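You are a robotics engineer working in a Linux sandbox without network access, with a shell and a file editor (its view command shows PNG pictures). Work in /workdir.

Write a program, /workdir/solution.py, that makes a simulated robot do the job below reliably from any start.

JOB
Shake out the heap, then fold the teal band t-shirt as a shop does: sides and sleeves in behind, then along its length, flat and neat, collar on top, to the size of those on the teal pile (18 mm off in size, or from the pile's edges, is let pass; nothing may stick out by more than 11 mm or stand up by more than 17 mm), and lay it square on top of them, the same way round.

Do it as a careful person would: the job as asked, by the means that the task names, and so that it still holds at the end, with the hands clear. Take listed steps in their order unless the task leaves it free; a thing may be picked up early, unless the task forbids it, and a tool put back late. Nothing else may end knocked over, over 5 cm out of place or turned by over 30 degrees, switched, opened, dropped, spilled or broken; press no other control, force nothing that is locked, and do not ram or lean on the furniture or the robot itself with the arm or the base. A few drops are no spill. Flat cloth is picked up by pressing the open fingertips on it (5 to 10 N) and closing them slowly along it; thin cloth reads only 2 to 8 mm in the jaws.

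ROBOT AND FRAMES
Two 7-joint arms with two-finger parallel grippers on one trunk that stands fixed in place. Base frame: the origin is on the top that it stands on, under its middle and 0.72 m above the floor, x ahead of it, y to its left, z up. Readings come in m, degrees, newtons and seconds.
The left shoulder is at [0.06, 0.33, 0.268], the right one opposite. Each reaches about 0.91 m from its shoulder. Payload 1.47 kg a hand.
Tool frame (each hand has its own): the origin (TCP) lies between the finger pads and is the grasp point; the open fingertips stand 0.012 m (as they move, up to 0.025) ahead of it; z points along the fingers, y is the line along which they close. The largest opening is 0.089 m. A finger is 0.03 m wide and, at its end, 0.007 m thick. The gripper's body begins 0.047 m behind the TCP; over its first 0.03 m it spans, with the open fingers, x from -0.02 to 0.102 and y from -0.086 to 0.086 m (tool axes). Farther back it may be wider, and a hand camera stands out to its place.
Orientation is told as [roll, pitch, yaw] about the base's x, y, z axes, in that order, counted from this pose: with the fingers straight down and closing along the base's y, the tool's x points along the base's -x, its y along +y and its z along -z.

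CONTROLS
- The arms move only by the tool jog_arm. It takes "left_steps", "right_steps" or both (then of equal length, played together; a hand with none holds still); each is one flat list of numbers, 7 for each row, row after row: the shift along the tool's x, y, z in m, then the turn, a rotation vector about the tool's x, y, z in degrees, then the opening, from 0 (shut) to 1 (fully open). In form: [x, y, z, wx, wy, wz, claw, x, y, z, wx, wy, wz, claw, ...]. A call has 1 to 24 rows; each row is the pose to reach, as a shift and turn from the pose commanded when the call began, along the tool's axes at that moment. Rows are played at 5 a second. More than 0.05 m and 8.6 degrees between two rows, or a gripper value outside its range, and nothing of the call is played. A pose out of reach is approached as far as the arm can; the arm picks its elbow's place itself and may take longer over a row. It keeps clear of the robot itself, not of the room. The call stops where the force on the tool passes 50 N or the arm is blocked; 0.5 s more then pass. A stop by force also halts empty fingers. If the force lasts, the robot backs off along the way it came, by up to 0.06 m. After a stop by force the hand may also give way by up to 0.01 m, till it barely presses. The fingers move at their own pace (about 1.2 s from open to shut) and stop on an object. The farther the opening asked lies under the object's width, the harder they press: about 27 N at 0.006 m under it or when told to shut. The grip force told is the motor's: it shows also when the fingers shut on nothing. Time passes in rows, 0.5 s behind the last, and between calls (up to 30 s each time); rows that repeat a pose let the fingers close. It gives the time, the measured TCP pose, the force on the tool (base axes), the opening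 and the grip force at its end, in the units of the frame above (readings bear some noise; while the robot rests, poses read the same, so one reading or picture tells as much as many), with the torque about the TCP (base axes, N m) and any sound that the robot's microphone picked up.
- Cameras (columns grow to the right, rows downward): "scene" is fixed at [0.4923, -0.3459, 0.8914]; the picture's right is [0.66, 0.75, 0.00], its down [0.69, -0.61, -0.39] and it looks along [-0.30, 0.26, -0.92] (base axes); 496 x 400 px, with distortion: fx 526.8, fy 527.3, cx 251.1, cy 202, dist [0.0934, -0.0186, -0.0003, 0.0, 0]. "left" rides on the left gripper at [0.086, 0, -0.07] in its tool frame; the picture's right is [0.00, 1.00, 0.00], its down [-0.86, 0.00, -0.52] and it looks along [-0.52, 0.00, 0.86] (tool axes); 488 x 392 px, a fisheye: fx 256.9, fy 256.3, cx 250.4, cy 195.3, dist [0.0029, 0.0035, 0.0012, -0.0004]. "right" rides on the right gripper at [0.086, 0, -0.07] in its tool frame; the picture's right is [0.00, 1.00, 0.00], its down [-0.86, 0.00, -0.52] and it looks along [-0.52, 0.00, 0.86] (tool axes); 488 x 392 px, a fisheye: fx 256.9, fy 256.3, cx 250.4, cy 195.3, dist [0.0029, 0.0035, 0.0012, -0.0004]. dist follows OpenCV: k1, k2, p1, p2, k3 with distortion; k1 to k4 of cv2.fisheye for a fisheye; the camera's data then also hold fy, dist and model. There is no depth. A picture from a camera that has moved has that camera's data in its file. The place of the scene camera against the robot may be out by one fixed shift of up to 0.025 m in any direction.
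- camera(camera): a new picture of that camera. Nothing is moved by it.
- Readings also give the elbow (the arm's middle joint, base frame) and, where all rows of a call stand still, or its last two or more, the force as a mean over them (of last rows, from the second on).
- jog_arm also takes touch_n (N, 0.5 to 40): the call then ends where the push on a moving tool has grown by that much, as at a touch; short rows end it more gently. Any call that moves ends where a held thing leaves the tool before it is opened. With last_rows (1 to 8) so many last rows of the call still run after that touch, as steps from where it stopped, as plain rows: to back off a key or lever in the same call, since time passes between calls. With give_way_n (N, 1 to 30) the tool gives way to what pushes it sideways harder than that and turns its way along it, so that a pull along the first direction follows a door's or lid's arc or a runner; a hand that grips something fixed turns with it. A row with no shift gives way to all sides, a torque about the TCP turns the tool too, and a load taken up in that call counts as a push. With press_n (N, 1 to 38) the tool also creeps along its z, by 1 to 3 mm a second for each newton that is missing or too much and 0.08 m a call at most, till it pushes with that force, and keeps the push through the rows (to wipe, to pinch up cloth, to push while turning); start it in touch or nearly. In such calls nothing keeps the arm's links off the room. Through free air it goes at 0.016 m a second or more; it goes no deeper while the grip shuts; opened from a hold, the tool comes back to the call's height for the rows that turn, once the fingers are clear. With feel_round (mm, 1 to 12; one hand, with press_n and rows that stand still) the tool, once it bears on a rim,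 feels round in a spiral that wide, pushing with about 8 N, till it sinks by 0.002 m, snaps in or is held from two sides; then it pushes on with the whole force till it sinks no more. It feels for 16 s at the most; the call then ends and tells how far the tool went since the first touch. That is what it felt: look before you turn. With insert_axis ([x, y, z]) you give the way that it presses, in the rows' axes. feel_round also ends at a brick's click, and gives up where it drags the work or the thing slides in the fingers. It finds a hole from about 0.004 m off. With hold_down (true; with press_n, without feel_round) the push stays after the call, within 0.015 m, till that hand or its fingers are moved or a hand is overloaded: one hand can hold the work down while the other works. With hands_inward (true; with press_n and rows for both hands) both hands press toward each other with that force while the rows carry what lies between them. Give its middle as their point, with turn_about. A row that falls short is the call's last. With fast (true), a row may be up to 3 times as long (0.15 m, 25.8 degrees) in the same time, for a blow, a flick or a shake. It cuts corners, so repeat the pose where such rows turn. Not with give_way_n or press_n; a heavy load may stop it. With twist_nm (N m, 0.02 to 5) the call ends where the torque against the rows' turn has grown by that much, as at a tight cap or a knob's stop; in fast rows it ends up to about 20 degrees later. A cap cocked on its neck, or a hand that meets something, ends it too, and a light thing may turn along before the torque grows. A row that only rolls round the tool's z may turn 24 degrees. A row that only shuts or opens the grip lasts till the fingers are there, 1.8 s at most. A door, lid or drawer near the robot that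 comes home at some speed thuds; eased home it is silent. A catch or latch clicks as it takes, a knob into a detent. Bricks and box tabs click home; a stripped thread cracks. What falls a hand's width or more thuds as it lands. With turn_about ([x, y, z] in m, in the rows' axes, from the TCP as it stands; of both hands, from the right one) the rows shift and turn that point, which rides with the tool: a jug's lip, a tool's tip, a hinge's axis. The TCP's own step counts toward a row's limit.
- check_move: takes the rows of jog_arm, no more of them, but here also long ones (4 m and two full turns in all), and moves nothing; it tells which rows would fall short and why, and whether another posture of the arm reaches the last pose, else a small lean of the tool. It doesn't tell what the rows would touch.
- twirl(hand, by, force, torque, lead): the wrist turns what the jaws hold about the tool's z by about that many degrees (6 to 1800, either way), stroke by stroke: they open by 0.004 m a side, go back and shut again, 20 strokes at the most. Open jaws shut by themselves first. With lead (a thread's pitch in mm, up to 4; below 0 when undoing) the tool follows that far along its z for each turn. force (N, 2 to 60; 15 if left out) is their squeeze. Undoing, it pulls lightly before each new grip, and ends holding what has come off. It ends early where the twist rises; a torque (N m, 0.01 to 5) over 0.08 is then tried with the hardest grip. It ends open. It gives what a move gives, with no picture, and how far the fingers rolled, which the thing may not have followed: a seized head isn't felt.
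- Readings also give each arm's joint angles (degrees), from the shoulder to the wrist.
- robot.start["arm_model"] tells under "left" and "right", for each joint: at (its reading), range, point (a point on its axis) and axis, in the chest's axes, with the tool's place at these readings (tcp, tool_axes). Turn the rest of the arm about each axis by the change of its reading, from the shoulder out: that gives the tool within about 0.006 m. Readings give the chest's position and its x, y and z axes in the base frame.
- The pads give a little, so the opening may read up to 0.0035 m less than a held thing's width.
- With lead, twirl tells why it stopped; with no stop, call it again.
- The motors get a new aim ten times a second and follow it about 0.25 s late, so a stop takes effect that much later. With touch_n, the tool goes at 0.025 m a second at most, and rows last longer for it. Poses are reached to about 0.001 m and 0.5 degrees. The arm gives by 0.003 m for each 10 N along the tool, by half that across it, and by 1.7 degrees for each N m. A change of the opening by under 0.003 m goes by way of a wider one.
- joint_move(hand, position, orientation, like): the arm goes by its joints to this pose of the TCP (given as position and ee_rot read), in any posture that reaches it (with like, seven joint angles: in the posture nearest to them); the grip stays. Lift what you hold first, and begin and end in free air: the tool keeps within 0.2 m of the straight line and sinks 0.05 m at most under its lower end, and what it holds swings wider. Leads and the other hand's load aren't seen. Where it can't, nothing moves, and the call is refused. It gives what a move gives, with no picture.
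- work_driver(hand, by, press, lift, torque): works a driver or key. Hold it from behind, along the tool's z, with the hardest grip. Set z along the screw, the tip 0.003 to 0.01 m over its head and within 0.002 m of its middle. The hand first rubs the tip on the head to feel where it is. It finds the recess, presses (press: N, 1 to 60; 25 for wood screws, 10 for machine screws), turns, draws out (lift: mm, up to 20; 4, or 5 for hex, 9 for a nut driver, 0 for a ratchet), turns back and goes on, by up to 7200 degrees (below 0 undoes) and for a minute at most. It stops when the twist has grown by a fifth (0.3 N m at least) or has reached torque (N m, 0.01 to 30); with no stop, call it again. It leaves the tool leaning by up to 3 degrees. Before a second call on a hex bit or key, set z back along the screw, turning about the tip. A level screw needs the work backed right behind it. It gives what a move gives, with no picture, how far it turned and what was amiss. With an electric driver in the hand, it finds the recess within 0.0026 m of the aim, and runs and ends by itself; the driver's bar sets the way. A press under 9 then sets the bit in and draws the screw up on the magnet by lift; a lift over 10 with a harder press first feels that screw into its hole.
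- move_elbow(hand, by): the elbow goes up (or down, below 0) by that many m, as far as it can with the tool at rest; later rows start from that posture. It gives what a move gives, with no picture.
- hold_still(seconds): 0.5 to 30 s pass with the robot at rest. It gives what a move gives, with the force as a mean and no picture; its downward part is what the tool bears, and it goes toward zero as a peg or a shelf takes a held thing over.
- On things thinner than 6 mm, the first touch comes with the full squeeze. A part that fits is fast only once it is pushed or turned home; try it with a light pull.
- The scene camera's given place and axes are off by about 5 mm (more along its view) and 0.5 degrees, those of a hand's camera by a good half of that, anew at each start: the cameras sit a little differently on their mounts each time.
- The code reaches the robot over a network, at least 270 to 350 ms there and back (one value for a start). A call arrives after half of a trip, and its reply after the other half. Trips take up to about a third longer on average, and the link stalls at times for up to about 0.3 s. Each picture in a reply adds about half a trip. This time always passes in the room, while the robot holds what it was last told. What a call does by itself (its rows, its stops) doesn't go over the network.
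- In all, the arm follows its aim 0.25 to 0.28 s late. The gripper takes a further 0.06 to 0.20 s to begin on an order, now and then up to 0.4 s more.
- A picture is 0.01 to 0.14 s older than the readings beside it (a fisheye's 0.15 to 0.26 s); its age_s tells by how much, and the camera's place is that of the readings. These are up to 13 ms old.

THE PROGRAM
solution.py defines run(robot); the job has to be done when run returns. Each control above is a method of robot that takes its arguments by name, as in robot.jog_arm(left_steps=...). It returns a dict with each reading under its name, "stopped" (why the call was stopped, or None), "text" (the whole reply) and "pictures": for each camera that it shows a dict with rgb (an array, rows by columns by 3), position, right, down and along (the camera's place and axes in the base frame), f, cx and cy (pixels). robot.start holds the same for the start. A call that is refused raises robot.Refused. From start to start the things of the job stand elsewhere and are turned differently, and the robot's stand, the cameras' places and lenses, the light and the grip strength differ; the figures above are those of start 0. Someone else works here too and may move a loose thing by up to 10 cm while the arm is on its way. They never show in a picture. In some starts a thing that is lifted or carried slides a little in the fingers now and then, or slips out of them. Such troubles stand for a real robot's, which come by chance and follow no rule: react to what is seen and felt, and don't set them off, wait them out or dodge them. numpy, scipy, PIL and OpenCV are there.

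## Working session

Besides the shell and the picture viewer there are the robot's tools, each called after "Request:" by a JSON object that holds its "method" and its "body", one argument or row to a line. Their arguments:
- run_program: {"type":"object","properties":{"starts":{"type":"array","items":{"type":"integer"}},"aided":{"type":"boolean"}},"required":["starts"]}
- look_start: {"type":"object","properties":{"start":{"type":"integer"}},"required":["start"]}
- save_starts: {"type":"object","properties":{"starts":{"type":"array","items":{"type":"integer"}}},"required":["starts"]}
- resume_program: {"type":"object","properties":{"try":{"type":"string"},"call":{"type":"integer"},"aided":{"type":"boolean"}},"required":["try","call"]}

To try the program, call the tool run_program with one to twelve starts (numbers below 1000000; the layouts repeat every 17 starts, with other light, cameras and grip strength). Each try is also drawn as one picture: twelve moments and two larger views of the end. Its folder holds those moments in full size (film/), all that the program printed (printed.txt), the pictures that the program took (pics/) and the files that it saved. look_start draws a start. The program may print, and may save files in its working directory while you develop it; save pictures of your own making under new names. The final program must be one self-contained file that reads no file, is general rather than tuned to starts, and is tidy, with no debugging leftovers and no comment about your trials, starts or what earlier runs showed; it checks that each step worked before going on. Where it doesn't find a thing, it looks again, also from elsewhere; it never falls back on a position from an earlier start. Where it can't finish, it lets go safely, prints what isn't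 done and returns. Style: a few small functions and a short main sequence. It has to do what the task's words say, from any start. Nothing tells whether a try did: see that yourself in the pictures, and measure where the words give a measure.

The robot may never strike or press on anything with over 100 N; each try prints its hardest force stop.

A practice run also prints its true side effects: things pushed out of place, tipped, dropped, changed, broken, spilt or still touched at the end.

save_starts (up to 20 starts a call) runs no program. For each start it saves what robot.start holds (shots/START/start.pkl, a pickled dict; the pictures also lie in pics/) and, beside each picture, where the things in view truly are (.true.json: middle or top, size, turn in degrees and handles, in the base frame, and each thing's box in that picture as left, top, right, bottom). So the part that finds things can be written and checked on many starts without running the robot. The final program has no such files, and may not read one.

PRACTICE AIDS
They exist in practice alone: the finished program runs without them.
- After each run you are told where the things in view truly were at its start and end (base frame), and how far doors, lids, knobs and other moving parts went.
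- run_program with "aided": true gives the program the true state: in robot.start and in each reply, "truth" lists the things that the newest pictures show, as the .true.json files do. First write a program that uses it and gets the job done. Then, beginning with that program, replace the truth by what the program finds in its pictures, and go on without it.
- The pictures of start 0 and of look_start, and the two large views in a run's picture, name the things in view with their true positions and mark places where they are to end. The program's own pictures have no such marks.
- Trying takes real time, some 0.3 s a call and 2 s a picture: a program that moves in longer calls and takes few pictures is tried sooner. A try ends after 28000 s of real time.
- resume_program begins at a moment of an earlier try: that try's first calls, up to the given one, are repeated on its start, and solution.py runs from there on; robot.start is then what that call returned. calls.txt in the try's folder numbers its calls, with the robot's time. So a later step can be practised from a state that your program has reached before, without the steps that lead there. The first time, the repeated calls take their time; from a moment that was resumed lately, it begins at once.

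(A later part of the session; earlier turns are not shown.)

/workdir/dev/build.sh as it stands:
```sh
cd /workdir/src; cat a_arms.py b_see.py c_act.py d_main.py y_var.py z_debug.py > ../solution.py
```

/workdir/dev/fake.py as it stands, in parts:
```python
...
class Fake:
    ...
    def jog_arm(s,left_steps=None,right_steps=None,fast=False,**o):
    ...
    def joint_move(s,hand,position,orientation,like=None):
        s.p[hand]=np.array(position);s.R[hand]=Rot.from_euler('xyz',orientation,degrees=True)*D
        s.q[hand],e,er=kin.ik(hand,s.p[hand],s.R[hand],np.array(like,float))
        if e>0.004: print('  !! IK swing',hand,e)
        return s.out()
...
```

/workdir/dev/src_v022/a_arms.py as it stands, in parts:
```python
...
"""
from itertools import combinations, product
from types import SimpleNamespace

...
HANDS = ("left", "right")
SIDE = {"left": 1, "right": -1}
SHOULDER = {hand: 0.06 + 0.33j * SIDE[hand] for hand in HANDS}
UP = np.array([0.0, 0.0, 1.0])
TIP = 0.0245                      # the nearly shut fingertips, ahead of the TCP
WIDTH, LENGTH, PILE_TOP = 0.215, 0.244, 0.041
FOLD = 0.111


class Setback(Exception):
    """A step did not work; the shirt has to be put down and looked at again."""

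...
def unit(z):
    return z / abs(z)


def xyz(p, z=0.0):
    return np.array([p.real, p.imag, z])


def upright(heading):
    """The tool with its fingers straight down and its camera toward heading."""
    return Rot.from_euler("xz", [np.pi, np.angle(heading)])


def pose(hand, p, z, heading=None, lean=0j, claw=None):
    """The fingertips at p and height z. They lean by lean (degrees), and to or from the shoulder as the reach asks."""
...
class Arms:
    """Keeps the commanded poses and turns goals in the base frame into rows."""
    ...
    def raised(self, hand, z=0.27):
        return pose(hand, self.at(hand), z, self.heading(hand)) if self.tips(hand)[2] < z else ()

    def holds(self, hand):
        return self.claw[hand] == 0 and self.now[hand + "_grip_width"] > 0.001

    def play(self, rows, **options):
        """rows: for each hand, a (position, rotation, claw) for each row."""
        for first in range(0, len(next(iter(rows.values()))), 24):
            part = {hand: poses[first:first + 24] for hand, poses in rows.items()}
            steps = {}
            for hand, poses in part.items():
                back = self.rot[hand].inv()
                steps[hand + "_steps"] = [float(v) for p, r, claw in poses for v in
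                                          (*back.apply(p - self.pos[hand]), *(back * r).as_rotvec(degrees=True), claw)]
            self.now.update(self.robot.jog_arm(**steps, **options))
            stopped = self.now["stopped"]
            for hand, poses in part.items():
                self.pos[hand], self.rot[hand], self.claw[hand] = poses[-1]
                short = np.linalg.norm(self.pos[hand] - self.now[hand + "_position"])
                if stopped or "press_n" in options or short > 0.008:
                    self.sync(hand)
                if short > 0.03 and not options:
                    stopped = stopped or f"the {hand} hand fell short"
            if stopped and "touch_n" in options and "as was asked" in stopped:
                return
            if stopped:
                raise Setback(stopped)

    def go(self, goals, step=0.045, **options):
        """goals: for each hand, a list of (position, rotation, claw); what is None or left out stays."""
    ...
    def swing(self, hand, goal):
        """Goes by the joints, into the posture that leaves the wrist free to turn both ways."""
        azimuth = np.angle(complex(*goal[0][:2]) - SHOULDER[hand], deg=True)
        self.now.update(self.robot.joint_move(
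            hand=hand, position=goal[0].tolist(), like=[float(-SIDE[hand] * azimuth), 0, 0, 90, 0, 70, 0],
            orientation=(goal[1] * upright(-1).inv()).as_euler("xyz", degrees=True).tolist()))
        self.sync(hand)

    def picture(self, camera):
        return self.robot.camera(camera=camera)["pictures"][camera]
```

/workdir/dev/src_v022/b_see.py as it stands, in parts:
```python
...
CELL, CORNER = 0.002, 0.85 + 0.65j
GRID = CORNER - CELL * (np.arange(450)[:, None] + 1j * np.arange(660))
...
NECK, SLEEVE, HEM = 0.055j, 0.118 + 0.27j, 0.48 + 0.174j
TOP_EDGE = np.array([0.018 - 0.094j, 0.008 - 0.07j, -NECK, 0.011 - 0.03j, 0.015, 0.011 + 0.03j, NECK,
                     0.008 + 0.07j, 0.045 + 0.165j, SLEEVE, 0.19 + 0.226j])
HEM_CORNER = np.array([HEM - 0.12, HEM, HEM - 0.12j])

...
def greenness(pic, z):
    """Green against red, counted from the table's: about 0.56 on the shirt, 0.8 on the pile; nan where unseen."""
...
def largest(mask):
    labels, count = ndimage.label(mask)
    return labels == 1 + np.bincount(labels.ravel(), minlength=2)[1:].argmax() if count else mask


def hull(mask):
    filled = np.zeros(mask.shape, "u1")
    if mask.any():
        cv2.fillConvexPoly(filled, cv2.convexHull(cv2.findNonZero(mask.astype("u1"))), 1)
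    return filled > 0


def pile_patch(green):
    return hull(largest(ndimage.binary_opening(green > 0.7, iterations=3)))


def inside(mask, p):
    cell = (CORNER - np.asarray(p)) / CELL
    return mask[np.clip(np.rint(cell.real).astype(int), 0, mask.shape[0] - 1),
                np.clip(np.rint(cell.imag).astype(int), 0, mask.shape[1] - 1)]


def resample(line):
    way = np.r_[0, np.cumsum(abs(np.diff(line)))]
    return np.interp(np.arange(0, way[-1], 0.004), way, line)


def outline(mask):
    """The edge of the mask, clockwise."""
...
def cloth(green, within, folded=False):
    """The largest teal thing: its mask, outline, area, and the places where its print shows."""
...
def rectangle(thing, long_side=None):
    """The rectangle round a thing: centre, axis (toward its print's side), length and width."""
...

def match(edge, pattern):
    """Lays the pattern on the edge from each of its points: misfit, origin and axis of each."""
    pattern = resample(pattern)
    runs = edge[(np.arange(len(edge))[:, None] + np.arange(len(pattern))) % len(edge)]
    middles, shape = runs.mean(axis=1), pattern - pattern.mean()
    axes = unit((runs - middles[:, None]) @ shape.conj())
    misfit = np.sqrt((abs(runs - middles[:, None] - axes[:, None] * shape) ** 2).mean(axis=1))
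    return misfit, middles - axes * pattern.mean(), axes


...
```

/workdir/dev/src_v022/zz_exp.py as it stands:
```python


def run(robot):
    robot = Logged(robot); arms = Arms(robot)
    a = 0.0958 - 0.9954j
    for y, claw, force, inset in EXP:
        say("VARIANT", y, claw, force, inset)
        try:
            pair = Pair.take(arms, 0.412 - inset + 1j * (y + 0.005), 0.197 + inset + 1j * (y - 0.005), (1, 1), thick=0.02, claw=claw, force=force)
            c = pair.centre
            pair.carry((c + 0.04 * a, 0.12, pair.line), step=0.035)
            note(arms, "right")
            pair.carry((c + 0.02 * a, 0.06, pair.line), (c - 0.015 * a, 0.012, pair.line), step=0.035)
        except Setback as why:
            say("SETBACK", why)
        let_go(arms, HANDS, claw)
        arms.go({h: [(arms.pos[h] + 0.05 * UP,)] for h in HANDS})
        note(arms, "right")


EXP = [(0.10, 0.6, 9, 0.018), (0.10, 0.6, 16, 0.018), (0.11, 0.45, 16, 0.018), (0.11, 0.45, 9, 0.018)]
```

View /workdir/view/a.png

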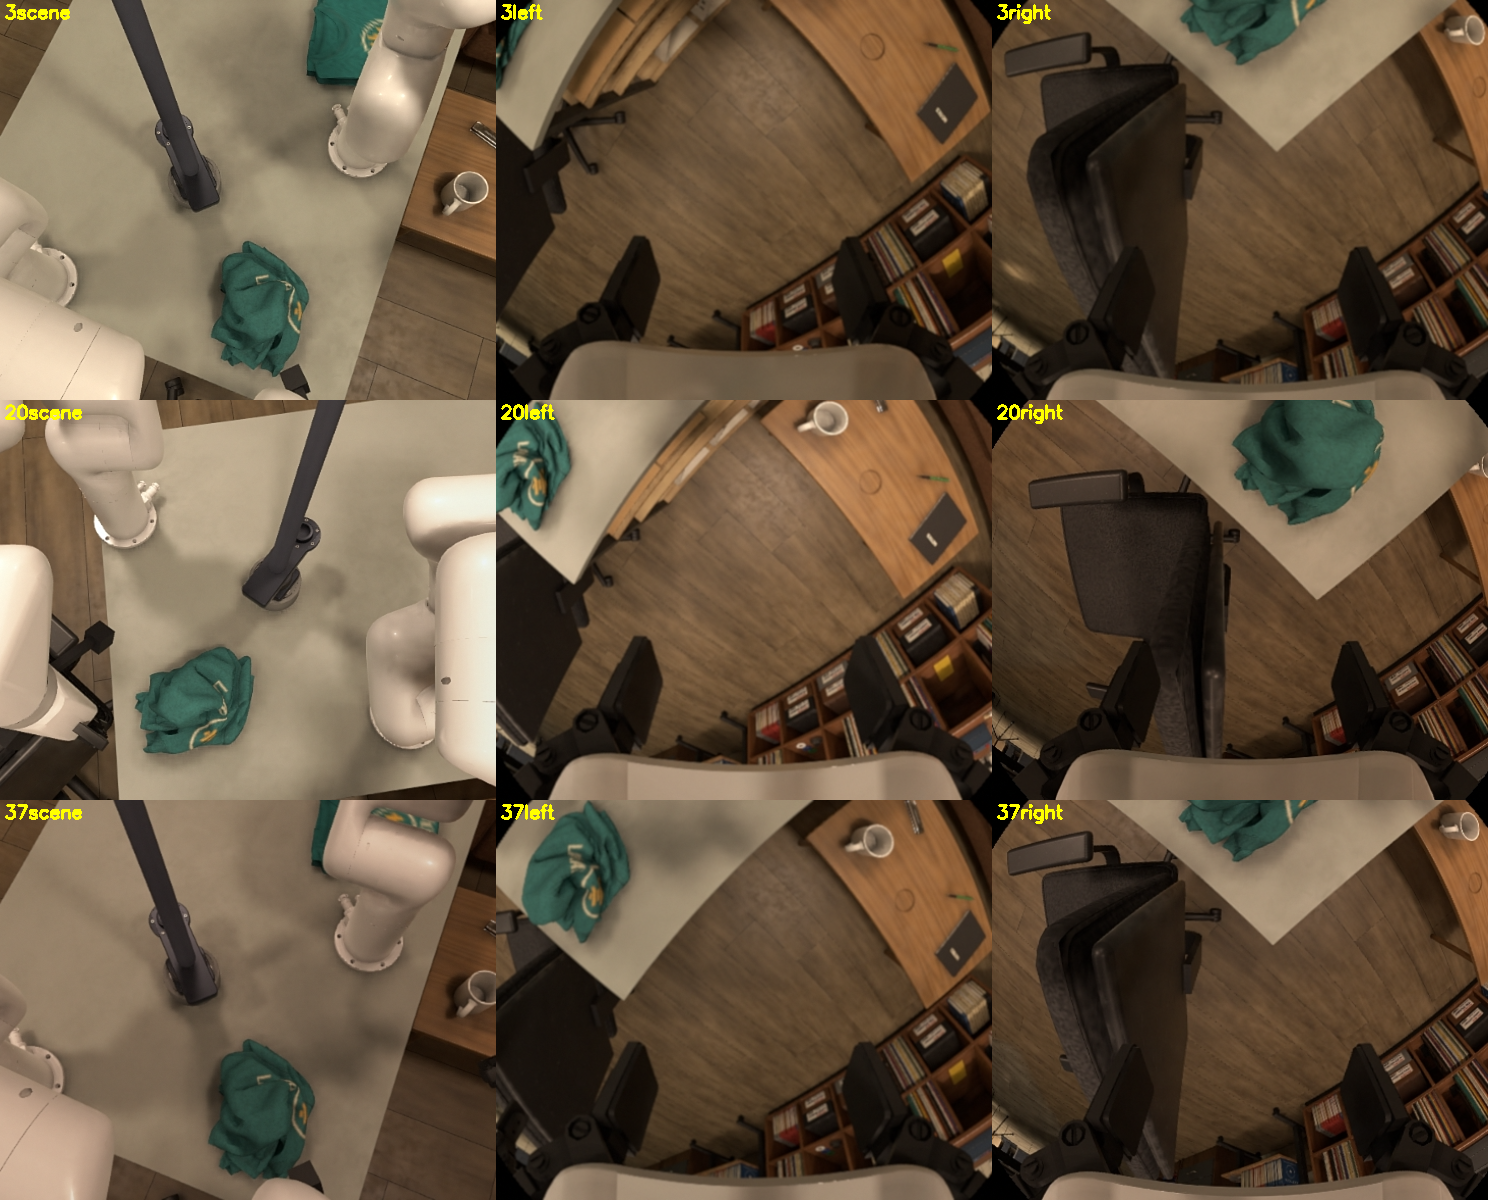

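```bash
cd /workdir/src; rm -f y_var.py zz_exp.py
python - <<'E'
import re
a=open('a_arms.py').read()
a=a.replace('''from itertools import combinations, product
''','''from contextlib import suppress
from itertools import combinations, count, product
''')
a=a.replace('''WIDTH, LENGTH, PILE_TOP = 0.215, 0.244, 0.041
FOLD = 0.111
''','''WIDTH, LENGTH, PILE_TOP = 0.215, 0.244, 0.041
LEEWAY, STICK_OUT = 0.018, 0.011
STRIP = 0.202                     # between the side creases; the layers widen it again
FOLD = 0.115                      # from the shirt's middle to where a side is pinched for its crease
PATIENCE = 1100                   # seconds after which nothing new is begun
''')
a=a.replace('''    def play(self, rows, **options):''','''    def call(self, control, **arguments):
        try:
            self.now.update(getattr(self.robot, control)(**arguments))
        except self.robot.Refused as why:
            raise Setback(str(why)) from None

    def play(self, rows, **options):''')
a=a.replace('''self.now.update(self.robot.jog_arm(**steps, **options))''','''self.call("jog_arm", **steps, **options)''')
a=a.replace('''        self.now.update(self.robot.joint_move(
            hand=hand, position=goal[0].tolist(), like=[float(-SIDE[hand] * azimuth), 0, 0, 90, 0, 70, 0],
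            orientation=(goal[1] * upright(-1).inv()).as_euler("xyz", degrees=True).tolist()))
''','''        self.call("joint_move", hand=hand, position=goal[0].tolist(), like=[float(-SIDE[hand] * azimuth), 0, 0, 90, 0, 70, 0],
                  orientation=(goal[1] * upright(-1).inv()).as_euler("xyz", degrees=True).tolist())
''')
open('a_arms.py','w').write(a)

b=open('b_see.py').read()
b=b[:b.index('def match(')]+'''def beyond(box, p):
    """How far p lies outside the box; below 0 inside it."""
    local = (p - box.centre) / box.axis
    return np.maximum(abs(local.real) - box.length / 2, abs(local.imag) - box.width / 2)


def match(edge, pattern, far):
    """Lays the pattern on the edge from each of its points, as far as the table goes: misfit, origin and axis of each."""
    pattern = resample(pattern)
    runs = edge[(np.arange(len(edge))[:, None] + np.arange(len(pattern))) % len(edge)]
    weights = np.cumprod(runs.real < far - 0.005, axis=1) + 1e-6

    def mean(values):
        return (weights * values).sum(axis=1, keepdims=True) / weights.sum(axis=1, keepdims=True)
    middles, shapes = mean(runs), pattern - mean(pattern)
    axes = unit(mean((runs - middles) * shapes.conj()))
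    misfit = np.sqrt(mean(abs(runs - middles - axes * shapes) ** 2))[:, 0] + 0.02 * (1 - weights.mean(axis=1)) ** 2
    return misfit, (middles - axes * mean(pattern))[:, 0], axes[:, 0]


def fit_side(shirt, sign, far):
    """Where the neck, sleeve and hem corner of one side of the flat shirt fit the outline best, and at what cost."""
    def mirror(p):
        return p if sign > 0 else np.conj(p)
    (whole, *_), (notch, *_), (top, necks, top_axes), (low, origins, low_axes) = (
        match(shirt.edge[::sign], mirror(pattern), far) for pattern in (TOP_EDGE, NOTCH, TOP_EDGE[:-2], HEM_CORNER))
    hems = origins + low_axes * mirror(HEM)
    gap = abs(hems - (necks + top_axes * mirror(HEM))[:, None])
    body = mirror((np.linspace(0.08, 0.3, 5)[:, None] + 1j * np.linspace(0, 0.14, 4)).ravel())
    bare = 1 - inside(shirt.mask, necks[:, None] + top_axes[:, None] * body).mean(axis=1)
    cost = (whole + 2 * notch + 0.02 * bare)[:, None] + 0.25 * low + 0.04 * gap + 0.004 * abs(np.angle(low_axes / top_axes[:, None]))
    i, j = np.unravel_index(cost.argmin(), cost.shape)
    i, j = (min((k + np.arange(-n, n + 1)) % len(low), key=misfit.__getitem__) for k, misfit, n in ((i, top, 4), (j, low, 8)))
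    axis = unit((hems[j] - necks[i]) / mirror(HEM))
    return SimpleNamespace(
        cost=cost.min(), sign=sign, axis=axis, out=axis * 1j * sign, neck=necks[i], top_axis=top_axes[i],
        hem=hems[j], low_axis=low_axes[j], square=low[j] < 0.008,
        flat=top[i] < 0.004 and low[j] < 0.005 and abs(abs(hems[j] - necks[i]) - abs(HEM)) < 0.02,
        hem_left=is_left(hems[j], hems[j] - 0.43 * axis))


def find_side(shirt, far):
    """The side that shows best; rather the far one, and rather one whose hem is for the left hand."""
    return min((fit_side(shirt, sign, far) for sign in (1, -1)), key=lambda s: s.cost - 0.004 * (s.out.real + s.hem_left))


def on_top_edge(side, p):
    """Where a point of the flat shirt's upper part lies."""
    return side.neck + side.top_axis * complex(p.real, p.imag * side.sign)


def is_left(p, q):
    """Whether p rather than q is for the left hand; on the right of the table that hand takes the farther."""
    return ((p - q) / (1j + max(-(p + q).imag, 0))).real > 0


def first_crease(shirt, side):
    """The line of the other side's fold, if that lies straight and where it belongs: a point and its direction."""
    local = (shirt.edge - side.neck) / side.axis
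    along, across = local.real, local.imag * side.sign
    part = (across < -0.06) & (along > 0.07) & (along < HEM.real - 0.035)
    if part.sum() < 60:
        return None
    line = np.polyfit(along[part], across[part], 1)
    off = np.polyval(line, along) - across
    if abs(np.polyval(line, [0.04, HEM.real]) + STRIP / 2).max() > 0.014 or off.max() > 0.012 or off[part].min() < -0.012:
        return None
    return side.neck + side.out * line[1], unit(side.axis + side.out * line[0])


def entry(shirt, p, way, depth):
    """The point that lies depth inside the cloth's edge, on the line through p along way."""
    line = p + way * np.arange(-0.06, 0.1, 0.001)
    return line[inside(shirt.mask, line).argmax()] + way * depth


def hold_spot(shirt, p, across, room):
    """The free place on the table nearest to p where both fingertips, closing along across, stand on cloth."""
    places = GRID[shirt.mask & (GRID.real < room.far - 0.02) & (GRID.imag > room.right + 0.04) & (beyond(room.pile, GRID) > 0.03)]
    if not len(places):
        raise Setback("the shirt lies out of reach")
    tips = across * np.array([0.026 + 0.006j, 0.026 - 0.006j, -0.026 + 0.006j, -0.026 - 0.006j, 0.012j, -0.012j])
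    off = (~inside(shirt.mask, places[:, None] + tips)).sum(axis=1)
    return places[(abs(places - p) + 0.012 * off).argmin()]


def corner_pair(shirt, held):
    """Two corners of the outline with the cloth on one side of them, other than the two held last.

    A pair on the right tends to bring the neck to the right; after a short hold, which is one by the hem, a pair on the left.
    """
    edge, places = outline(hull(shirt.mask)), GRID[shirt.mask][::10]
    turn = -np.angle((np.roll(edge, -10) - edge) / (edge - np.roll(edge, 10)))
    peaks = np.flatnonzero((turn == ndimage.maximum_filter1d(turn, 21, mode="wrap")) & (turn > 0.7))
    leftward = 1 if abs(held[0] - held[1]) < 0.36 else -1
    scores = {}
    for i, j in combinations(peaks, 2):
        p, q = edge[i], edge[j]
        share = (((places - p) / (q - p)).imag > 0).mean()
        if 0.26 < abs(p - q) < 0.57 and not all(min(abs(p - old), abs(q - old)) < 0.1 for old in held):
            scores[p, q] = min(turn[i], 1.7) + min(turn[j], 1.7) - 6 * min(share, 1 - share) + 2 * leftward * (p + q).imag
    return max(scores, key=scores.get, default=None)
'''
b=b.replace('''HEM_CORNER = np''','''NOTCH = np.r_[TOP_EDGE[:8], TOP_EDGE[0].conjugate()]
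HEM_CORNER = np''')
b=b.replace('''def pile_patch(green):
    return hull(largest(ndimage.binary_opening(green > 0.7, iterations=3)))
''','''def pile_patch(green):
    """The cells where the pile shows."""
    shirt = ndimage.binary_opening((green > 0.35) & (green < 0.66), iterations=6)
    return hull(largest(ndimage.binary_opening(green > 0.7, iterations=3))) & ~shirt
''')
open('b_see.py','w').write(b)
E
cat > c_act.py <<'E'


# ---------------------------------------------------------------- looking

def view(hand, p, z=0.48):
    return pose(hand, p, z, lean=14 * unit(p - SHOULDER[hand]), claw=1.0)


def view_over(hand, p, z):
    """The hand's camera straight over p."""
    return view(hand, p - 0.055 * unit(p - SHOULDER[hand]), z)


def park(hand):
    return view(hand, 0.3 + 0.33j if hand == "left" else 0.3 - 0.5j, 0.4)


def find_pile(arms, near, beside=False):
    """The pile's rectangle, seen from right above it. beside: the cells that the shirt covers."""
    places = [near, near - 0.15, near + 0.15j - 0.05]
    for _ in range(5):
        arms.go({"left": [view_over("left", places[0], 0.4)]})
        green = greenness(arms.picture("left"), PILE_TOP - 0.01)
        patch = pile_patch(green)
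        pile = cloth(green, patch | ndimage.binary_dilation(patch, iterations=20) & ~np.array(beside), folded=True)
        if pile is None or not pile.face_up:
            places.append(places.pop(0))
            continue
        box = rectangle(pile)
        if abs(box.centre - places[0]) < 0.03:
            return SimpleNamespace(centre=box.centre, axis=box.axis, length=LENGTH, width=WIDTH)
        places[0] = box.centre
    raise Setback("the pile is not in sight")


def survey(arms):
    """Where the table ends, where the pile lies, and the middle of the free part between them."""
    arms.swing("right", view("right", 0.36 - 0.3j, 0.43))
    arms.swing("left", view("left", 0.36 + 0.25j, 0.4))
    green = greenness(arms.picture("right"), 0.0)
    table = ndimage.binary_opening(ndimage.median_filter(np.nan_to_num(green, nan=-1) > -0.06, 5), iterations=3)
    steps = np.arange(0, 0.55, CELL)
    far, right = (np.median([steps[inside(table, p + way * steps).argmin()] for p in starts])
                  for way, starts in ((1, 0.3 - 1j * np.linspace(0, 0.33, 12)), (-1j, np.linspace(0.2, 0.5, 12) - 0.1j)))
    pile = find_pile(arms, 0.5 + 0.28j)
    left = (pile.centre + pile.axis * (np.array([-1, 1]) * LENGTH - 1j * WIDTH) / 2).imag.min()
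    return SimpleNamespace(far=0.3 + far, right=-0.1 - right, pile=pile, middle=max(left - 0.275, -0.1 - right + 0.27))


def find_shirt(arms, room, hand, z=0.004, folded=False):
    green = greenness(arms.picture(hand), z)
    table = (GRID.real < room.far + 0.03) & (GRID.imag > room.right - 0.03)
    return cloth(green, table & ~ndimage.binary_dilation(pile_patch(green), iterations=6), folded)


def look(arms, room, z=0.004, over=None):
    """Lifts the hands clear and finds the shirt with the right hand's camera, else with the left's."""
    for hand, other, middle in (("right", "left", room.middle - 0.06), ("left", "right", room.middle + 0.2)):
        goals = {hand: view(hand, complex(0.37, middle)) if over is None else view_over(hand, over, 0.33), other: park(other)}
        arms.go({h: [arms.raised(h), goal] for h, goal in goals.items()})
        shirt = find_shirt(arms, room, hand, z, folded=over is not None)
        if shirt:
            return shirt
    raise Setback("the shirt is not in sight")


def neat_box(thing, axis, length, what):
    """The rectangle round the folded shirt, if that fills it and has the right size."""
    box = rectangle(thing, axis)
    if (abs(box.length - length) > LEEWAY or abs(box.width - WIDTH) > LEEWAY
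            or beyond(box, thing.edge).max() > STICK_OUT or thing.area < 0.92 * box.length * box.width):
        raise Setback(f"the {what} is not neat")
    return box


# ---------------------------------------------------------------- holding cloth

def check(arms, hands):
    if not all(arms.holds(hand) for hand in hands):
        raise Setback("a hand holds no cloth")


def pinch(arms, spots, thick=0.006, force=7):
    """Presses the open fingertips on the cloth and shuts them. spots: for each hand, a place and a heading."""
    goals = {}
    for hand, (p, heading) in spots.items():
        at, rot, _ = pose(hand, p, thick, heading)
        at += UP * (abs(rot.as_matrix()[2, :2]) @ [0.015, 0.024])
        apart = p - np.mean([spot[0] for spot in spots.values()])
        wide = 0.4 * apart if abs(apart) < 0.14 else 0j
        goals[hand] = [pose(hand, p + wide, z, heading, claw=0.45) for z in (0.27, 0.1)] + [(at + 0.012 * UP, rot), (at,)]
    for claw in (0.45, 0.65):
        arms.go(goals)
        arms.play({hand: [(arms.pos[hand], arms.rot[hand], c) for c in (claw, claw, 0.0)] for hand in goals}, press_n=force)
        goals = {hand: [(*way[-2], 0.65), way[-1]] for hand, way in goals.items() if not arms.holds(hand)}
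        if not goals:
            return
    raise Setback("the fingers took no cloth")


def clamp(arms, spots):
    """Takes the edge of a stack: the outer finger stays on the table while the inner one draws all layers against it.

    spots: for each hand, a place on the edge, the way inward and a heading.
    """
    def stage(hand, gap):
        edge, inward, heading = spots[hand]
        lean = np.arcsin(0.006 / (gap + 0.007))
        middle = edge + inward * (0.0144 - 0.1 * gap)
        return *pose(hand, middle, (gap / 2 + 0.007) * np.sin(lean) - 0.0015, heading, np.degrees(lean) * inward)[:2], gap / 0.089
    ways = {}
    for hand, (edge, inward, heading) in spots.items():
        at, rot, claw = stage(hand, 0.054)
        ways[hand] = [pose(hand, edge - 0.03 * inward, 0.25, heading, 8 * inward, claw), (at + 0.03 * UP, rot), (at + 0.008 * UP,), (at,)]
    arms.go(ways)
    arms.play({hand: [stage(hand, gap) for gap in np.linspace(0.054, 0.014, 8)] + [(*stage(hand, 0.014)[:2], 0.0)] * 2 for hand in spots})
    check(arms, spots)


def let_go(arms, hands):
    """Opens the fingers and draws them back along themselves."""
    arms.go({hand: [(None, None, 0.4), (arms.pos[hand] + arms.rot[hand].apply([0, 0, -0.04]),)] for hand in hands})


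def brush_off(arms, strokes):
    """Opens the fingers and brushes the edge that they held down flat as they rise."""
    line = unit(arms.at("left") - arms.at("right"))
    arms.go({hand: [(None, None, 0.4), (arms.pos[hand] + xyz(stroke, 0.012),), (arms.pos[hand] + xyz(stroke, 0.03),),
                    (arms.pos[hand] + xyz(stroke + 0.02 * SIDE[hand] * line, 0.06),)] for hand, stroke in strokes.items()}, step=0.025)


def shake(arms, hands, stroke):
    arms.play({hand: [(arms.pos[hand] - np.array(stroke) * k, arms.rot[hand], 0.0) for k in (1, 0, 1, 0)] for hand in hands}, fast=True)
    check(arms, hands)


class Pair:
    """Both hands on the cloth. line points from the right hand to the left; twists turn it into each hand's heading."""

    def __init__(self, arms, twists=(-1, 1)):
        self.arms, self.twist = arms, dict(zip(HANDS, twists))
        left, right = (arms.at(hand) for hand in HANDS)
        self.half, self.line = np.linalg.norm(arms.tips("left") - arms.tips("right")) / 2, unit(left - right)
        self.centre, self.z = (left + right) / 2, max(arms.tips(hand)[2] for hand in HANDS)

    @classmethod
    def take(cls, arms, left, right):
        if abs(left - right) < 0.2:
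            raise Setback("the hands would come too near each other")
        pinch(arms, {"left": (left, unit(right - left)), "right": (right, unit(left - right))}, thick=0.008)
        return cls(arms)

    def carry(self, *stations, step=0.045):
        """stations: (centre, height, line) each."""
        goals = {hand: [] for hand in HANDS}
        for centre, z, line in stations:
            turn = np.angle(line / self.line)
            n = int(max(np.hypot(abs(centre - self.centre) + abs(turn) * self.half, z - self.z) / step, abs(turn) / 0.13)) + 1
            for t, hand in product(np.arange(1, n + 1) / n, HANDS):
                now = self.line * np.exp(1j * turn * t)
                goals[hand].append(pose(hand, self.centre + (centre - self.centre) * t + SIDE[hand] * self.half * now,
                                        self.z + (z - self.z) * t, self.twist[hand] * now))
            self.centre, self.z, self.line = centre, z, line
        self.arms.go(goals, step=0.0495)
        check(self.arms, HANDS)

    def stretch(self):
        """Draws the left hand away till the cloth is taut."""
        arms = self.arms
        end = pose("left", arms.at("right") + 0.56 * self.line, self.z, self.twist["left"] * self.line)
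        arms.go({"left": [end]}, step=0.015, touch_n=2)
        self.half = abs(arms.at("left") - arms.at("right")) / 2 - 0.006
        self.carry((self.centre, self.z, self.line))


# ---------------------------------------------------------------- shaking out

def spread(pair, room, hang, line=1j):
    """Lifts the shirt, shakes it and lays it down, drawing it toward the robot till it lies smooth."""
    pair.carry((pair.centre, pair.z + 0.1, pair.line), (0.45 + 1j * room.middle, hang + 0.1, 1j))
    pair.stretch()
    shake(pair.arms, HANDS, [0.1, 0, 0.06])
    pair.half = min(pair.half, 0.245)
    y = max(room.middle, room.right + 0.045 + pair.half)
    start = complex(0.69, y + 0.15 * -line.real)
    end = complex(np.clip(room.far - 0.38, 0.23, 0.26), y) + pair.half * line.real
    pair.carry((start, hang + 0.03, line))
    pair.carry((start, hang, line), (start + (hang - 0.04) * unit(end - start), 0.04, line), (end, 0.012, line))
    let_go(pair.arms, HANDS)


def trail(arms, room, hand, hang):
    """Lets the shirt hang from one hand, shakes it and draws it out along the table, toward that hand's side."""
    other, side = HANDS[hand == "left"], SIDE[hand]
    middle, run = complex(0.38, room.middle), min(hang, 0.41)
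    heading = 1j if hand == "right" else None
    arms.go({hand: [arms.raised(hand), pose(hand, middle, hang + 0.1, heading)], other: [arms.raised(other), park(other)]})
    shake(arms, [hand], [0, 0, 0.13])
    way = [(0, 0.08), (0, 0.025), (0.5, 0.025), (1, 0.025)]
    arms.go({hand: [pose(hand, middle + 1j * side * (run * t - 0.2), hang + up - run * t, heading) for t, up in way]})
    check(arms, [hand])


def pinch_end(arms, room, hand, shirt):
    """Pinches that end of the shirt which lies on the hand's side."""
    if shirt is None:
        raise Setback("the shirt's end is not in sight")
    tip = shirt.edge[(shirt.edge.imag * SIDE[hand]).argmax()]
    inward = unit(GRID[shirt.mask & (abs(GRID - tip) < 0.06)].mean() - tip)
    spot = hold_spot(shirt, tip, 1j * inward, room)
    if abs(spot - arms.at(HANDS[hand == "left"])) < 0.25 and any(map(arms.holds, HANDS)):
        raise Setback("the shirt hangs too short")
    pinch(arms, {hand: (spot, max(inward, -inward, key=lambda h: (h / (0.5 - 1j * SIDE[hand])).real))}, thick=0.012)


def grab_heap(arms, room, shirt):
    """Shuts the left hand on the top of the heap, lower each time that it finds nothing."""
    top = GRID[shirt.mask][ndimage.distance_transform_edt(shirt.mask)[shirt.mask].argmax()]
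    base = PILE_TOP if beyond(room.pile, top) < 0.03 else 0
    arms.go({"left": [pose("left", top, 0.25, claw=0.5)]})
    for z in (0.06, 0.035) if shirt.area < 0.04 else ():
        arms.go({"left": [pose("left", top, base + z, claw=0.5), (None, None, 0.0)]})
        if arms.now["left_grip_width"] > 0.002:
            return
        arms.go({"left": [(None, None, 0.5)]})
    pinch(arms, {"left": (top, None)}, thick=base + 0.02)


def shake_out(arms, room, by_end=False):
    """Hangs the shirt up, then from the end that hung lowest, and spreads it between that and the next lowest."""
    shirt = look(arms, room, 0.02)
    arms.go({"right": [park("right")]})
    if by_end:
        pinch_end(arms, room, "left", shirt)
    else:
        grab_heap(arms, room, shirt)
    trail(arms, room, "left", 0.52 if by_end else 0.34)
    let_go(arms, ["left"])
    pinch_end(arms, room, "right", look(arms, room))
    trail(arms, room, "right", 0.56)
    arms.go({"left": [view("left", complex(0.35, room.middle + 0.17), 0.34)]})
    pinch_end(arms, room, "left", find_shirt(arms, room, "left"))
    spread(Pair(arms), room, 0.335)


def best_corners(shirt, side, held):
    """The corners to open the shirt by: sleeve and hem, or both sleeves if it has to be turned round."""
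    if side.cost > 0.028:
        return corner_pair(shirt, held)
    return on_top_edge(side, 0.11 + 0.3j), side.hem if side.hem_left else on_top_edge(side, 0.06 - 0.32j)


def lay_by_corners(arms, room, shirt, corners):
    p, q = (hold_spot(shirt, corner, 1j * unit(corners[0] - corners[1]), room) for corner in corners)
    spread(Pair.take(arms, *((p, q) if is_left(p, q) else (q, p))), room, 0.425)


# ---------------------------------------------------------------- folding

def lay_by_side(arms, room, shirt, side):
    """Takes the shirt by the fold line of one side; if it lay front up, that side so comes to hang behind."""
    shoulder = entry(shirt, on_top_edge(side, 0.025 + 1j * FOLD), side.top_axis, 0.02)
    hem = side.hem + 0.03 * (side.axis + side.out)
    if side.square:
        hem = entry(shirt, side.hem - (HEM.imag - FOLD) * side.low_axis * 1j * side.sign, -side.low_axis, 0.018)
    pair = Pair.take(arms, *(hold_spot(shirt, p, side.out, room) for p in (hem, shoulder)))
    spread(pair, room, 0.355, 1j * np.exp(0.14j))


def fold_over(arms, moves, rise, height, **how):
    """Pinches an edge and carries it over in an arc. moves: for each hand, start, end, heading and the lean at the end."""
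    pinch(arms, {hand: (start, heading) for hand, (start, _, heading, _) in moves.items()}, **how)
    n = int(max(abs(end - start) for start, end, *_ in moves.values()) / 0.025) + 1
    arms.go({hand: [pose(hand, start + (end - start) * (1 - np.cos(np.pi * t)) / 2,
                         0.004 + height * t + rise * abs(end - start) / 2 * np.sin(np.pi * t), heading, lean * t * unit(start - end))
                    for t in np.arange(1, n + 1) / n] for hand, (start, end, heading, lean) in moves.items()}, step=0.0495)
    check(arms, HANDS)
    brush_off(arms, {hand: 0.012 * unit(end - start) for hand, (start, end, *_) in moves.items()})


def fold_second_side(arms, room, shirt, side, crease):
    """Folds the open side of the shirt, which lies front down, over its back."""
    start, along = crease
    out, moves = along * 1j * side.sign, {}
    for hand, near, depth, roll in (("left", side.hem - 0.02 * along, 0.008, 0.024),
                                    ("right", on_top_edge(side, 0.127 + 0.262j), 0.005, 0.029)):
        spot = entry(shirt, near, -out, depth)
        spot -= out * max(spot.real - room.far + 0.02, 0)
        flap = ((spot - start) / out).real - STRIP
        moves[hand] = spot, spot - out * (2 * flap - roll), -SIDE[hand] * along, 25
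    fold_over(arms, moves, 0.7, 0.008)


def fold_sides(arms, room):
    """Spreads the shirt anew till it lies front down with one side on its back, then folds the other side in.

    Returns the way from collar to hem.
    """
    behind, by_side = False, 0
    for step in count(1):
        if arms.now["time"] > PATIENCE:
            raise Setback("the shirt does not come to lie flat")
        held = [arms.at(hand) for hand in HANDS]
        shirt = look(arms, room)
        side = find_side(shirt, room.far)
        crease = behind and side.flat and not shirt.face_up and first_crease(shirt, side)
        if crease:
            fold_second_side(arms, room, shirt, side, crease)
            return crease[1]
        by_side = by_side + 1 if side.hem_left and side.cost < 0.0175 - 0.003 * by_side else 0
        behind = by_side and shirt.face_up
        corners = shirt.area > 0.066 and step % 8 and best_corners(shirt, side, held)
        if by_side:
            lay_by_side(arms, room, shirt, side)
        elif corners:
            lay_by_corners(arms, room, shirt, corners)
        else:
            shake_out(arms, room, by_end=step % 2 and np.ptp(shirt.edge.imag) > 0.3)


def end_spots(strip, box, way, depth):
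    """The places that lie depth inside one end of the strip, near its two edges, the far one first."""
    inward, end = -way * box.axis, box.centre + way * box.axis * box.length / 2
    outs = sorted((1j * box.axis, -1j * box.axis), key=lambda out: -out.real)
    sides = (entry(strip, end + 0.05 * inward + out * box.width / 2, -out, 0.02) for out in outs)
    return [entry(strip, p - 0.04 * inward, inward, depth) for p in sides]


def fold_length(arms, room, axis):
    """Rolls the collar's half over the hem's, low enough to keep the sleeves in; returns where the packet lies."""
    strip = look(arms, room, 0.007)
    box = neat_box(strip, axis, HEM.real, "strip")
    starts = end_spots(strip, box, -1, 0.006)
    shoulders = ((np.mean(starts) - box.centre) / box.axis).real + box.length / 2
    shift = np.mean(end_spots(strip, box, 1, shoulders + 0.042)) - np.mean(starts)
    moves = {hand: (p, p + shift, -1j * box.axis, lean) for hand, p, lean in zip(HANDS, starts, (25, 5))}
    fold_over(arms, moves, 0.28, 0.016, thick=0.012, force=8)
    return box.centre + box.axis * box.length / 4


# ---------------------------------------------------------------- stacking

def lay_on_pile(arms, room, near, axis):
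    """Takes the folded shirt by its sides, near the collar, and draws it on to the pile."""
    shirt = look(arms, room, 0.016, near)
    packet = neat_box(shirt, -axis, LENGTH, "packet")
    pile = room.pile = find_pile(arms, room.pile.centre, ndimage.binary_dilation(shirt.mask, iterations=5))
    across, hold = packet.axis * 1j, 0.06 - packet.length / 2
    clamp(arms, {hand: (packet.centre + hold * packet.axis + side * across * packet.width / 2, -side * across, side * packet.axis)
                 for hand, side in SIDE.items()})
    aim = pile.axis * np.exp(0.05j)          # the hanging packet lags behind the hands' turn
    start, end, line = pile.centre + aim * (LENGTH / 2 - 0.02), pile.centre + aim * hold, aim * 1j
    pair = Pair(arms, (-1j, 1j))
    pair.carry((pair.centre + 0.04 * packet.axis, 0.1, pair.line), step=0.035)
    pair.carry((pair.centre + 0.09 * packet.axis, 0.26, pair.line), (start, 0.26, line), step=0.035)
    pair.carry((start, PILE_TOP + 0.17, line), (end, PILE_TOP + 0.014, line), step=0.025)
    brush_off(arms, {hand: 0.012 * side * line for hand, side in SIDE.items()})
    arms.go({"left": [arms.raised("left")], "right": [pose("right", complex(0.36, room.middle), 0.27)]})


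def pat_flat(arms, pile):
    spots = pile.centre + pile.axis * np.array([-0.03 + 0.07j, 0.03 + 0.07j, 0.088 + 0.07j, 0.04,
                                                0.088 - 0.07j, 0.03 - 0.07j, -0.03 - 0.07j])
    arms.go({"left": [pose("left", p, PILE_TOP + z, pile.axis, claw=0.45) for p in spots for z in (0.055, 0.02, 0.01, 0.01, 0.055)]})


def check_stack(arms, pile):
    """Looks down along both sides of the pile: the shirt on it has to be neat, front up, and in line with its edges."""
    greens = []
    for side in (1, -1):
        arms.go({"left": [arms.raised("left"), view_over("left", pile.centre + 0.07j * side * pile.axis, 0.27)]})
        greens.append(greenness(arms.picture("left"), PILE_TOP + 0.014))
    green, near = np.fmin(*greens), beyond(pile, GRID) < 0.1
    stack, shirt = (cloth(green, within, folded=True) for within in (near, near & ~ndimage.binary_opening(green > 0.68)))
    if shirt is None or not shirt.face_up:
        raise Setback("the shirt does not lie front up on the pile")
    box = neat_box(shirt, pile.axis, LENGTH, "shirt on the pile")
    corners = np.array([1 + 1j, 1 - 1j, -1 - 1j, -1 + 1j]) / 2
    ours, theirs = (b.centre + b.axis * (corners.real * b.length + 1j * corners.imag * b.width) for b in (box, pile))
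    off = (ours - theirs) / pile.axis
    if max(*abs(off.real), *abs(off.imag), beyond(box, stack.edge).max() - 0.008) > LEEWAY:
        raise Setback("the shirt does not lie square on the pile")


def take_back(arms, room):
    """Takes the shirt off the pile again."""
    pinch(arms, {"left": (room.pile.centre, None)}, thick=PILE_TOP + 0.025)
    arms.go({"left": [pose("left", room.pile.centre, 0.45)]})


def put_down(arms, room):
    """Lays down whatever is still held, over the free part of the table, and draws the hands back."""
    lifted = [hand for hand in HANDS if arms.holds(hand) and arms.tips(hand)[2] > 0.06]
    with suppress(Setback):
        if lifted:
            let_go(arms, [HANDS[lifted[0] == "left"]])
            trail(arms, room, lifted[0], 0.42)
    for hand in HANDS:
        with suppress(Setback):
            let_go(arms, [hand])
    with suppress(Setback):
        arms.go({hand: [arms.raised(hand), park(hand)] for hand in HANDS})
    for hand in HANDS:
        with suppress(Setback):
            arms.swing(hand, park(hand))
E
cat > d_main.py <<'E'


# ---------------------------------------------------------------- the job

def attempt(arms, room, afresh):
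    if afresh:
        shake_out(arms, room)
    axis = fold_sides(arms, room)
    packet = fold_length(arms, room, axis)
    lay_on_pile(arms, room, packet, axis)
    try:
        pat_flat(arms, room.pile)
        check_stack(arms, room.pile)
    except Setback:
        if arms.now["time"] < PATIENCE - 300:
            take_back(arms, room)
        raise


def run(robot):
    arms = Arms(robot)
    try:
        room = survey(arms)
    except Setback as why:
        print(f"Not done, the shirt was not touched: {why}.")
        return
    for number in count():
        try:
            attempt(arms, room, afresh=number % 2 == 0)
            return
        except Setback as why:
            put_down(arms, room)
            if arms.now["time"] > PATIENCE - 300:
                print(f"Not done, the shirt is not neatly on the pile: {why}.")
                return
E
cat > z_debug.py <<'E'


# ---- development only
import os, re, time as _time
LOG = open("log.txt", "a") if "runs" in os.getcwd() else None
START = int(re.findall(r"start(\d+)", os.getcwd())[-1]) if "start" in os.getcwd() else int(os.environ.get("START", 0))
T0 = _time.time()
np.set_printoptions(precision=4, suppress=True)


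def brief(x):
    if isinstance(x, SimpleNamespace):
        return {k: brief(v) for k, v in vars(x).items() if k not in ("mask", "edge", "ink")}
    return np.round(x, 4).tolist() if isinstance(x, (float, complex, np.ndarray, np.generic)) and not isinstance(x, np.bool_) else x


def say(*a):
    print(*map(brief, a), file=LOG, flush=True)


def hook(name, before=None, after=None):
    f = globals()[name]
    def g(*a, **k):
        if before: before(*a, **k)
        r = f(*a, **k)
        if after: after(r, *a, **k)
        return r
    globals()[name] = g


def _neat(thing, axis, length, what):
    box = rectangle(thing, axis)
    local = (thing.edge - box.centre) / box.axis
    say(what.upper().split()[-1].replace("PILE", "STACK"), box, "beyond %.4f fill %.3f" % (beyond(box, thing.edge).max(), thing.area / box.length / box.width),
        [round(1000 * np.ptp(local.imag[abs(local.real - u * box.length) < 0.01])) for u in np.linspace(-0.42, 0.45, 7)])


def _crease(r, shirt, side):
    local = (shirt.edge - side.neck) / side.axis
    along, across = local.real, local.imag * side.sign
    part = (across < -0.06) & (along > 0.07) & (along < HEM.real - 0.035)
    if part.sum() >= 60:
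        line = np.polyfit(along[part], across[part], 1); off = np.polyval(line, along) - across
        say("  crease", np.polyval(line, [0.04, HEM.real]) + STRIP / 2, off.max(), off[part].min())


hook("survey", after=lambda r, *a: say("ROOM far=%.4f right=%.4f middle=%.4f" % (r.far, r.right, r.middle), r.pile))
hook("find_side", after=lambda r, shirt, far: say("SEEN area %.3f up %s" % (shirt.area, shirt.face_up), r))
hook("first_crease", after=_crease)
hook("find_pile", after=lambda r, *a: say("  pile", r))
hook("neat_box", _neat)
hook("lay_by_corners", lambda arms, room, shirt, c: say("CORNERS", np.array(c)))
hook("shake_out", lambda arms, room, by_end=False: say("ENDSHAKE" if by_end else "SHAKE"))
for _n, _t in (("lay_by_side", "SIDE"), ("fold_second_side", "FOLD"), ("take_back", "TAKEBACK"), ("pat_flat", "PAT")):
    hook(_n, lambda *a, _t=_t: say(_t))
hook("check_stack", after=lambda *a: say("DONE"))
_init = Setback.__init__
Setback.__init__ = lambda self, *a: (say("SETBACK", *a), _init(self, *a))[1]


class Logged:
    def __init__(self, robot):
        self.r, self.start, self.Refused, self.n = robot, robot.start, robot.Refused, 0

    def __getattr__(self, name):
        def call(**k):
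            r = getattr(self.r, name)(**k)
            self.n += 1
            hands = [h for h in HANDS if h + "_steps" in k or k.get("hand") == h]
            opts = {a: b for a, b in k.items() if "steps" not in a and name != "joint_move"}
            notes = [l for l in r.get("text", "").split("\n") if re.search("reach|thud|short", l)]
            say("  [%4.0f] t=%.1f #%d %s %s" % (_time.time() - T0, r.get("time", -1), self.n, name, len(k[hands[0] + "_steps"]) // 7 if name == "jog_arm" else ""), opts or "",
                (r.get("stopped") or "").split(";")[0].replace("the force on the tool changed by as much as was asked", "touch"),
                *["%s %s F%s w%.1f q%s" % (h[0].upper(), r[h + "_position"], r[h + "_wrist_force"], 1000 * r[h + "_grip_width"], np.round(r[h + "_joint angles"]).astype(int).tolist()) for h in hands], *notes)
            if name == "camera":
                for o in r.get("truth") or []:
                    if "band" in o["name"]:
                        say("     truth", {a: b for a, b in o.items() if a not in ("name", "box")})
            return r
        return call


_run = run


def run(robot):
    _run(Logged(robot))
E
cat > y_var.py <<'E'


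PATIENCE = 640
E
cd ..; sh dev/build.sh; cat dev/dry.py dev/fake.py
```

```text
import sys,os; sys.path[:0]=['/workdir/dev','/workdir']
os.environ['START']=sys.argv[1]; os.environ['STAGE']='0'
import numpy as np, cv2, fake, solution as S
start=int(sys.argv[1]); collar=-1; quiet=len(sys.argv)<3
far,right,pc,yaw=S._LAY[start%17]; pa=np.exp(1j*np.radians(yaw-90))
half=np.r_[S.TOP_EDGE[4:],0.19+0.174j,S.HEM,0.48]
fold=np.array([0.015,0.011+0.03j,S.NECK,0.008+0.07j,0.023+0.1075j,0.48+0.1075j,0.48])
def shape(a,b,x,y,ink=True):
    ax=-1j*collar; P=np.r_[a,b.conj()[::-1]]; P=P if (1j*ax).real>0 else P.conj()
    return x+1j*y+(P-0.24)*ax, ink and x+1j*y+(0.15-0.24)*ax
state={'k':-1}
def shapes(m):
    circ=np.exp(1j*np.linspace(0,6.28,20))
    x=np.clip(far-.38,.23,.26)+.1
    return [(far-.13-.2j+0.1*circ,None),(far-.13-.2j+0.1*circ,None),(0.38+1j*m+0.06*circ.real+0.15j*circ.imag,None),(0.38+1j*(m-.05)+0.06*circ.real+0.18j*circ.imag,None),
      (np.array([.22+.25j,.27-.25j,.48+.05j])+1j*m,None), shape(half,half,0.37,m), shape(half,fold,x,m,None), shape(fold,fold,x,m,None),
      (x+1j*(m+.12)+np.array([.107+.122j,.107-.122j,-.107-.122j,-.107+.122j]),x+1j*(m+.09))]
def paint(xy):
    z=xy[...,0]+1j*xy[...,1]; im=np.zeros(z.shape+(3,),'u1'); im[:]=(110,75,45)
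    im[(z.real<far)&(z.imag>right)]=(165,145,120)
    l=(z-pc)/pa/ (1+0.041/0.42); im[(abs(l.real)<.122)&(abs(l.imag)<.1075)]=(42,88,75); im[abs(l-.04)<.03]=(220,180,100)
    if state['k']>=0:
        P,ink=shapes(state['m'])[min(state['k'],8)]; m=np.zeros(S.GRID.shape,'u1'); c=(S.CORNER-P)/S.CELL
        cv2.fillPoly(m,[np.c_[c.imag,c.real].round().astype('i4')],1); im[S.inside(m,z)>0]=(58,94,80)
        if ink: im[abs(z-ink)<.03]=(220,180,100)
    return im
fs=S.find_shirt
def find(arms,room,*a,**k):
    state['k']+=1; state['m']=room.middle; return fs(arms,room,*a,**k)
S.find_shirt=find
class F(fake.Fake):
    def jog_arm(s,**k):
        if 'touch_n' in k:
            for h in s.p: k[h+'_steps']=k[h+'_steps'][:14]
        return super().jog_arm(**k)
    def out(s,**k):
        r=super().out(**k); r['text']=''; r['stopped']=None; r['truth']=[]
        for h in s.p:
            if abs(s.q[h][6])>165: print('  !! J7',h,s.n,s.q[h].round())
        return r
say=S.say
if quiet: S.say=lambda *a: None if str(a[0]).startswith(('  [','SEEN','ROOM')) else print(str(a[0]),*[x for x in a[1:] if isinstance(x,Exception)],'call',rb.n,'t',round(rb.r['time']))
rb=F(start%17,fake.painter(paint)); S.run(rb); print('time',rb.r['time'])
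"""A kinematic stand-in for the robot, to catch programming errors before a real try."""
import sys,pickle,numpy as np
sys.path.insert(0,'/workdir/dev')
from scipy.spatial.transform import Rotation as Rot
import kin
D=Rot.from_matrix(np.diag([-1.,1,-1]))
class Refused(Exception): pass
class Fake:
    Refused=Refused
    def __init__(s,start,pic_fn=None,ik=True):
        s.start=pickle.load(open(f'/workdir/shots/{start}/start.pkl','rb')); s.r=dict(s.start); s.pic_fn=pic_fn; s.ik=ik; s.n=0
        s.p={h:np.array(s.r[h+'_position']) for h in('left','right')}; s.R={h:Rot.from_euler('xyz',s.r[h+'_ee_rot'],degrees=True)*D for h in s.p}
        s.q={h:np.array(s.r[h+'_joint angles']) for h in s.p}; s.c={h:1 for h in s.p}
    def out(s,**k):
        for h in s.p:
            s.r[h+'_position']=s.p[h].round(4).tolist(); s.r[h+'_ee_rot']=(s.R[h]*D.inv()).as_euler('xyz',degrees=True).tolist()
            s.r[h+'_joint angles']=s.q[h].tolist(); s.r[h+'_grip_width']=max(0.0035,s.c[h]*0.089); s.r[h+'_grasp_force']=27 if s.c[h]==0 else 0
        return dict(s.r,**{'pictures':{},**k})
    def jog_arm(s,left_steps=None,right_steps=None,fast=False,**o):
        s.n+=1; rows={h:np.reshape(v,(-1,7)) for h,v in (('left',left_steps),('right',right_steps)) if v is not None}
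        assert len({len(v) for v in rows.values()})==1
        n=len(next(iter(rows.values()))); assert 1<=n<=24
        p0=dict(s.p);R0=dict(s.R);k=3 if fast else 1
        for i in range(n):
            for h,v in rows.items():
                p=p0[h]+R0[h].apply(v[i,:3]);R=R0[h]*Rot.from_rotvec(v[i,3:6],degrees=True)
                assert np.linalg.norm(p-s.p[h])<=0.05*k and np.degrees((R*s.R[h].inv()).magnitude())<=8.6*k and 0<=v[i,6]<=1,(h,i)
                s.p[h],s.R[h],s.c[h]=p,R,v[i,6]
                if s.ik and (i%2==0 or i==n-1):
                    s.q[h],e,er=kin.ik(h,p,R,s.q[h])
                    if e>0.004 or er>2: print('  !! IK call',s.n,'row',i,h,p.round(3),round(e,3),round(er,1),s.q[h].round())
            if s.ik and (i%2==0 or i==n-1):
                d=gap(s.q)
                if d<0.02: print('  !! arms close call',s.n,'row',i,round(d,3),s.p['left'].round(2),s.p['right'].round(2))
        s.r['time']+=0.85+0.2*n
        return s.out()
    def joint_move(s,hand,position,orientation,like=None):
        s.p[hand]=np.array(position);s.R[hand]=Rot.from_euler('xyz',orientation,degrees=True)*D
        s.q[hand],e,er=kin.ik(hand,s.p[hand],s.R[hand],np.array(like,float))
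        if e>0.004: print('  !! IK swing',hand,e)
        return s.out()
    def hold_still(s,seconds): return s.out()
    def camera(s,camera):
        pic=dict(s.start['pictures'][camera])
        if camera!='scene':
            R=s.R[camera]; pic.update(position=s.p[camera]+R.apply([.086,0,-.07]),right=R.apply([0,1,0]),down=R.apply([-.8557,0,-.5175]),along=R.apply([-.5175,0,.8557]))
            if s.pic_fn: pic['rgb']=s.pic_fn(pic)
        return s.out(pictures={camera:pic},truth=[{'name':'band','own_corners':[[.31,-.25,0],[.53,-.25,0],[.53,.01,0],[.31,.01,0]],'neck':0,'lies_open':0.9,'top_z':0}])
def balls(h,q):
    p,R,pts,_=kin.fk(h,q)
    seg=lambda a,b,r,n:[(*(a+(b-a)*t),r) for t in np.linspace(0,1,n)]
    return np.array(seg(pts[0]*[1,1,0],pts[0],.06,4)+seg(pts[0],pts[3],.06,5)+seg(pts[3],pts[5],.055,6)+seg(pts[5],pts[6],.05,2)+seg(pts[6],p-R[:,2]*.06,.05,3)+[(*p,.025),(*(p+R@[.086,0,-.07]),.025)])
def gap(q):
    a,b=balls('left',q['left']),balls('right',q['right'])
    return (np.linalg.norm(a[:,None,:3]-b[None,:,:3],axis=2)-a[:,None,3]-b[None,:,3]).min()
def painter(fn):
    def paint(pic):
        v,u=np.mgrid[:392,:488]; x=(u-pic['cx'])/pic['f']; y=(v-pic['cy'])/pic['fy']; t=np.hypot(x,y)+1e-9
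        d=(np.sin(t)/t*x)[...,None]*pic['right']+(np.sin(t)/t*y)[...,None]*pic['down']+np.cos(t)[...,None]*pic['along']
        k=-pic['position'][2]/np.minimum(d[...,2],-1e-3); return fn(pic['position'][:2]+d[...,:2]*k[...,None])
    return paint
```

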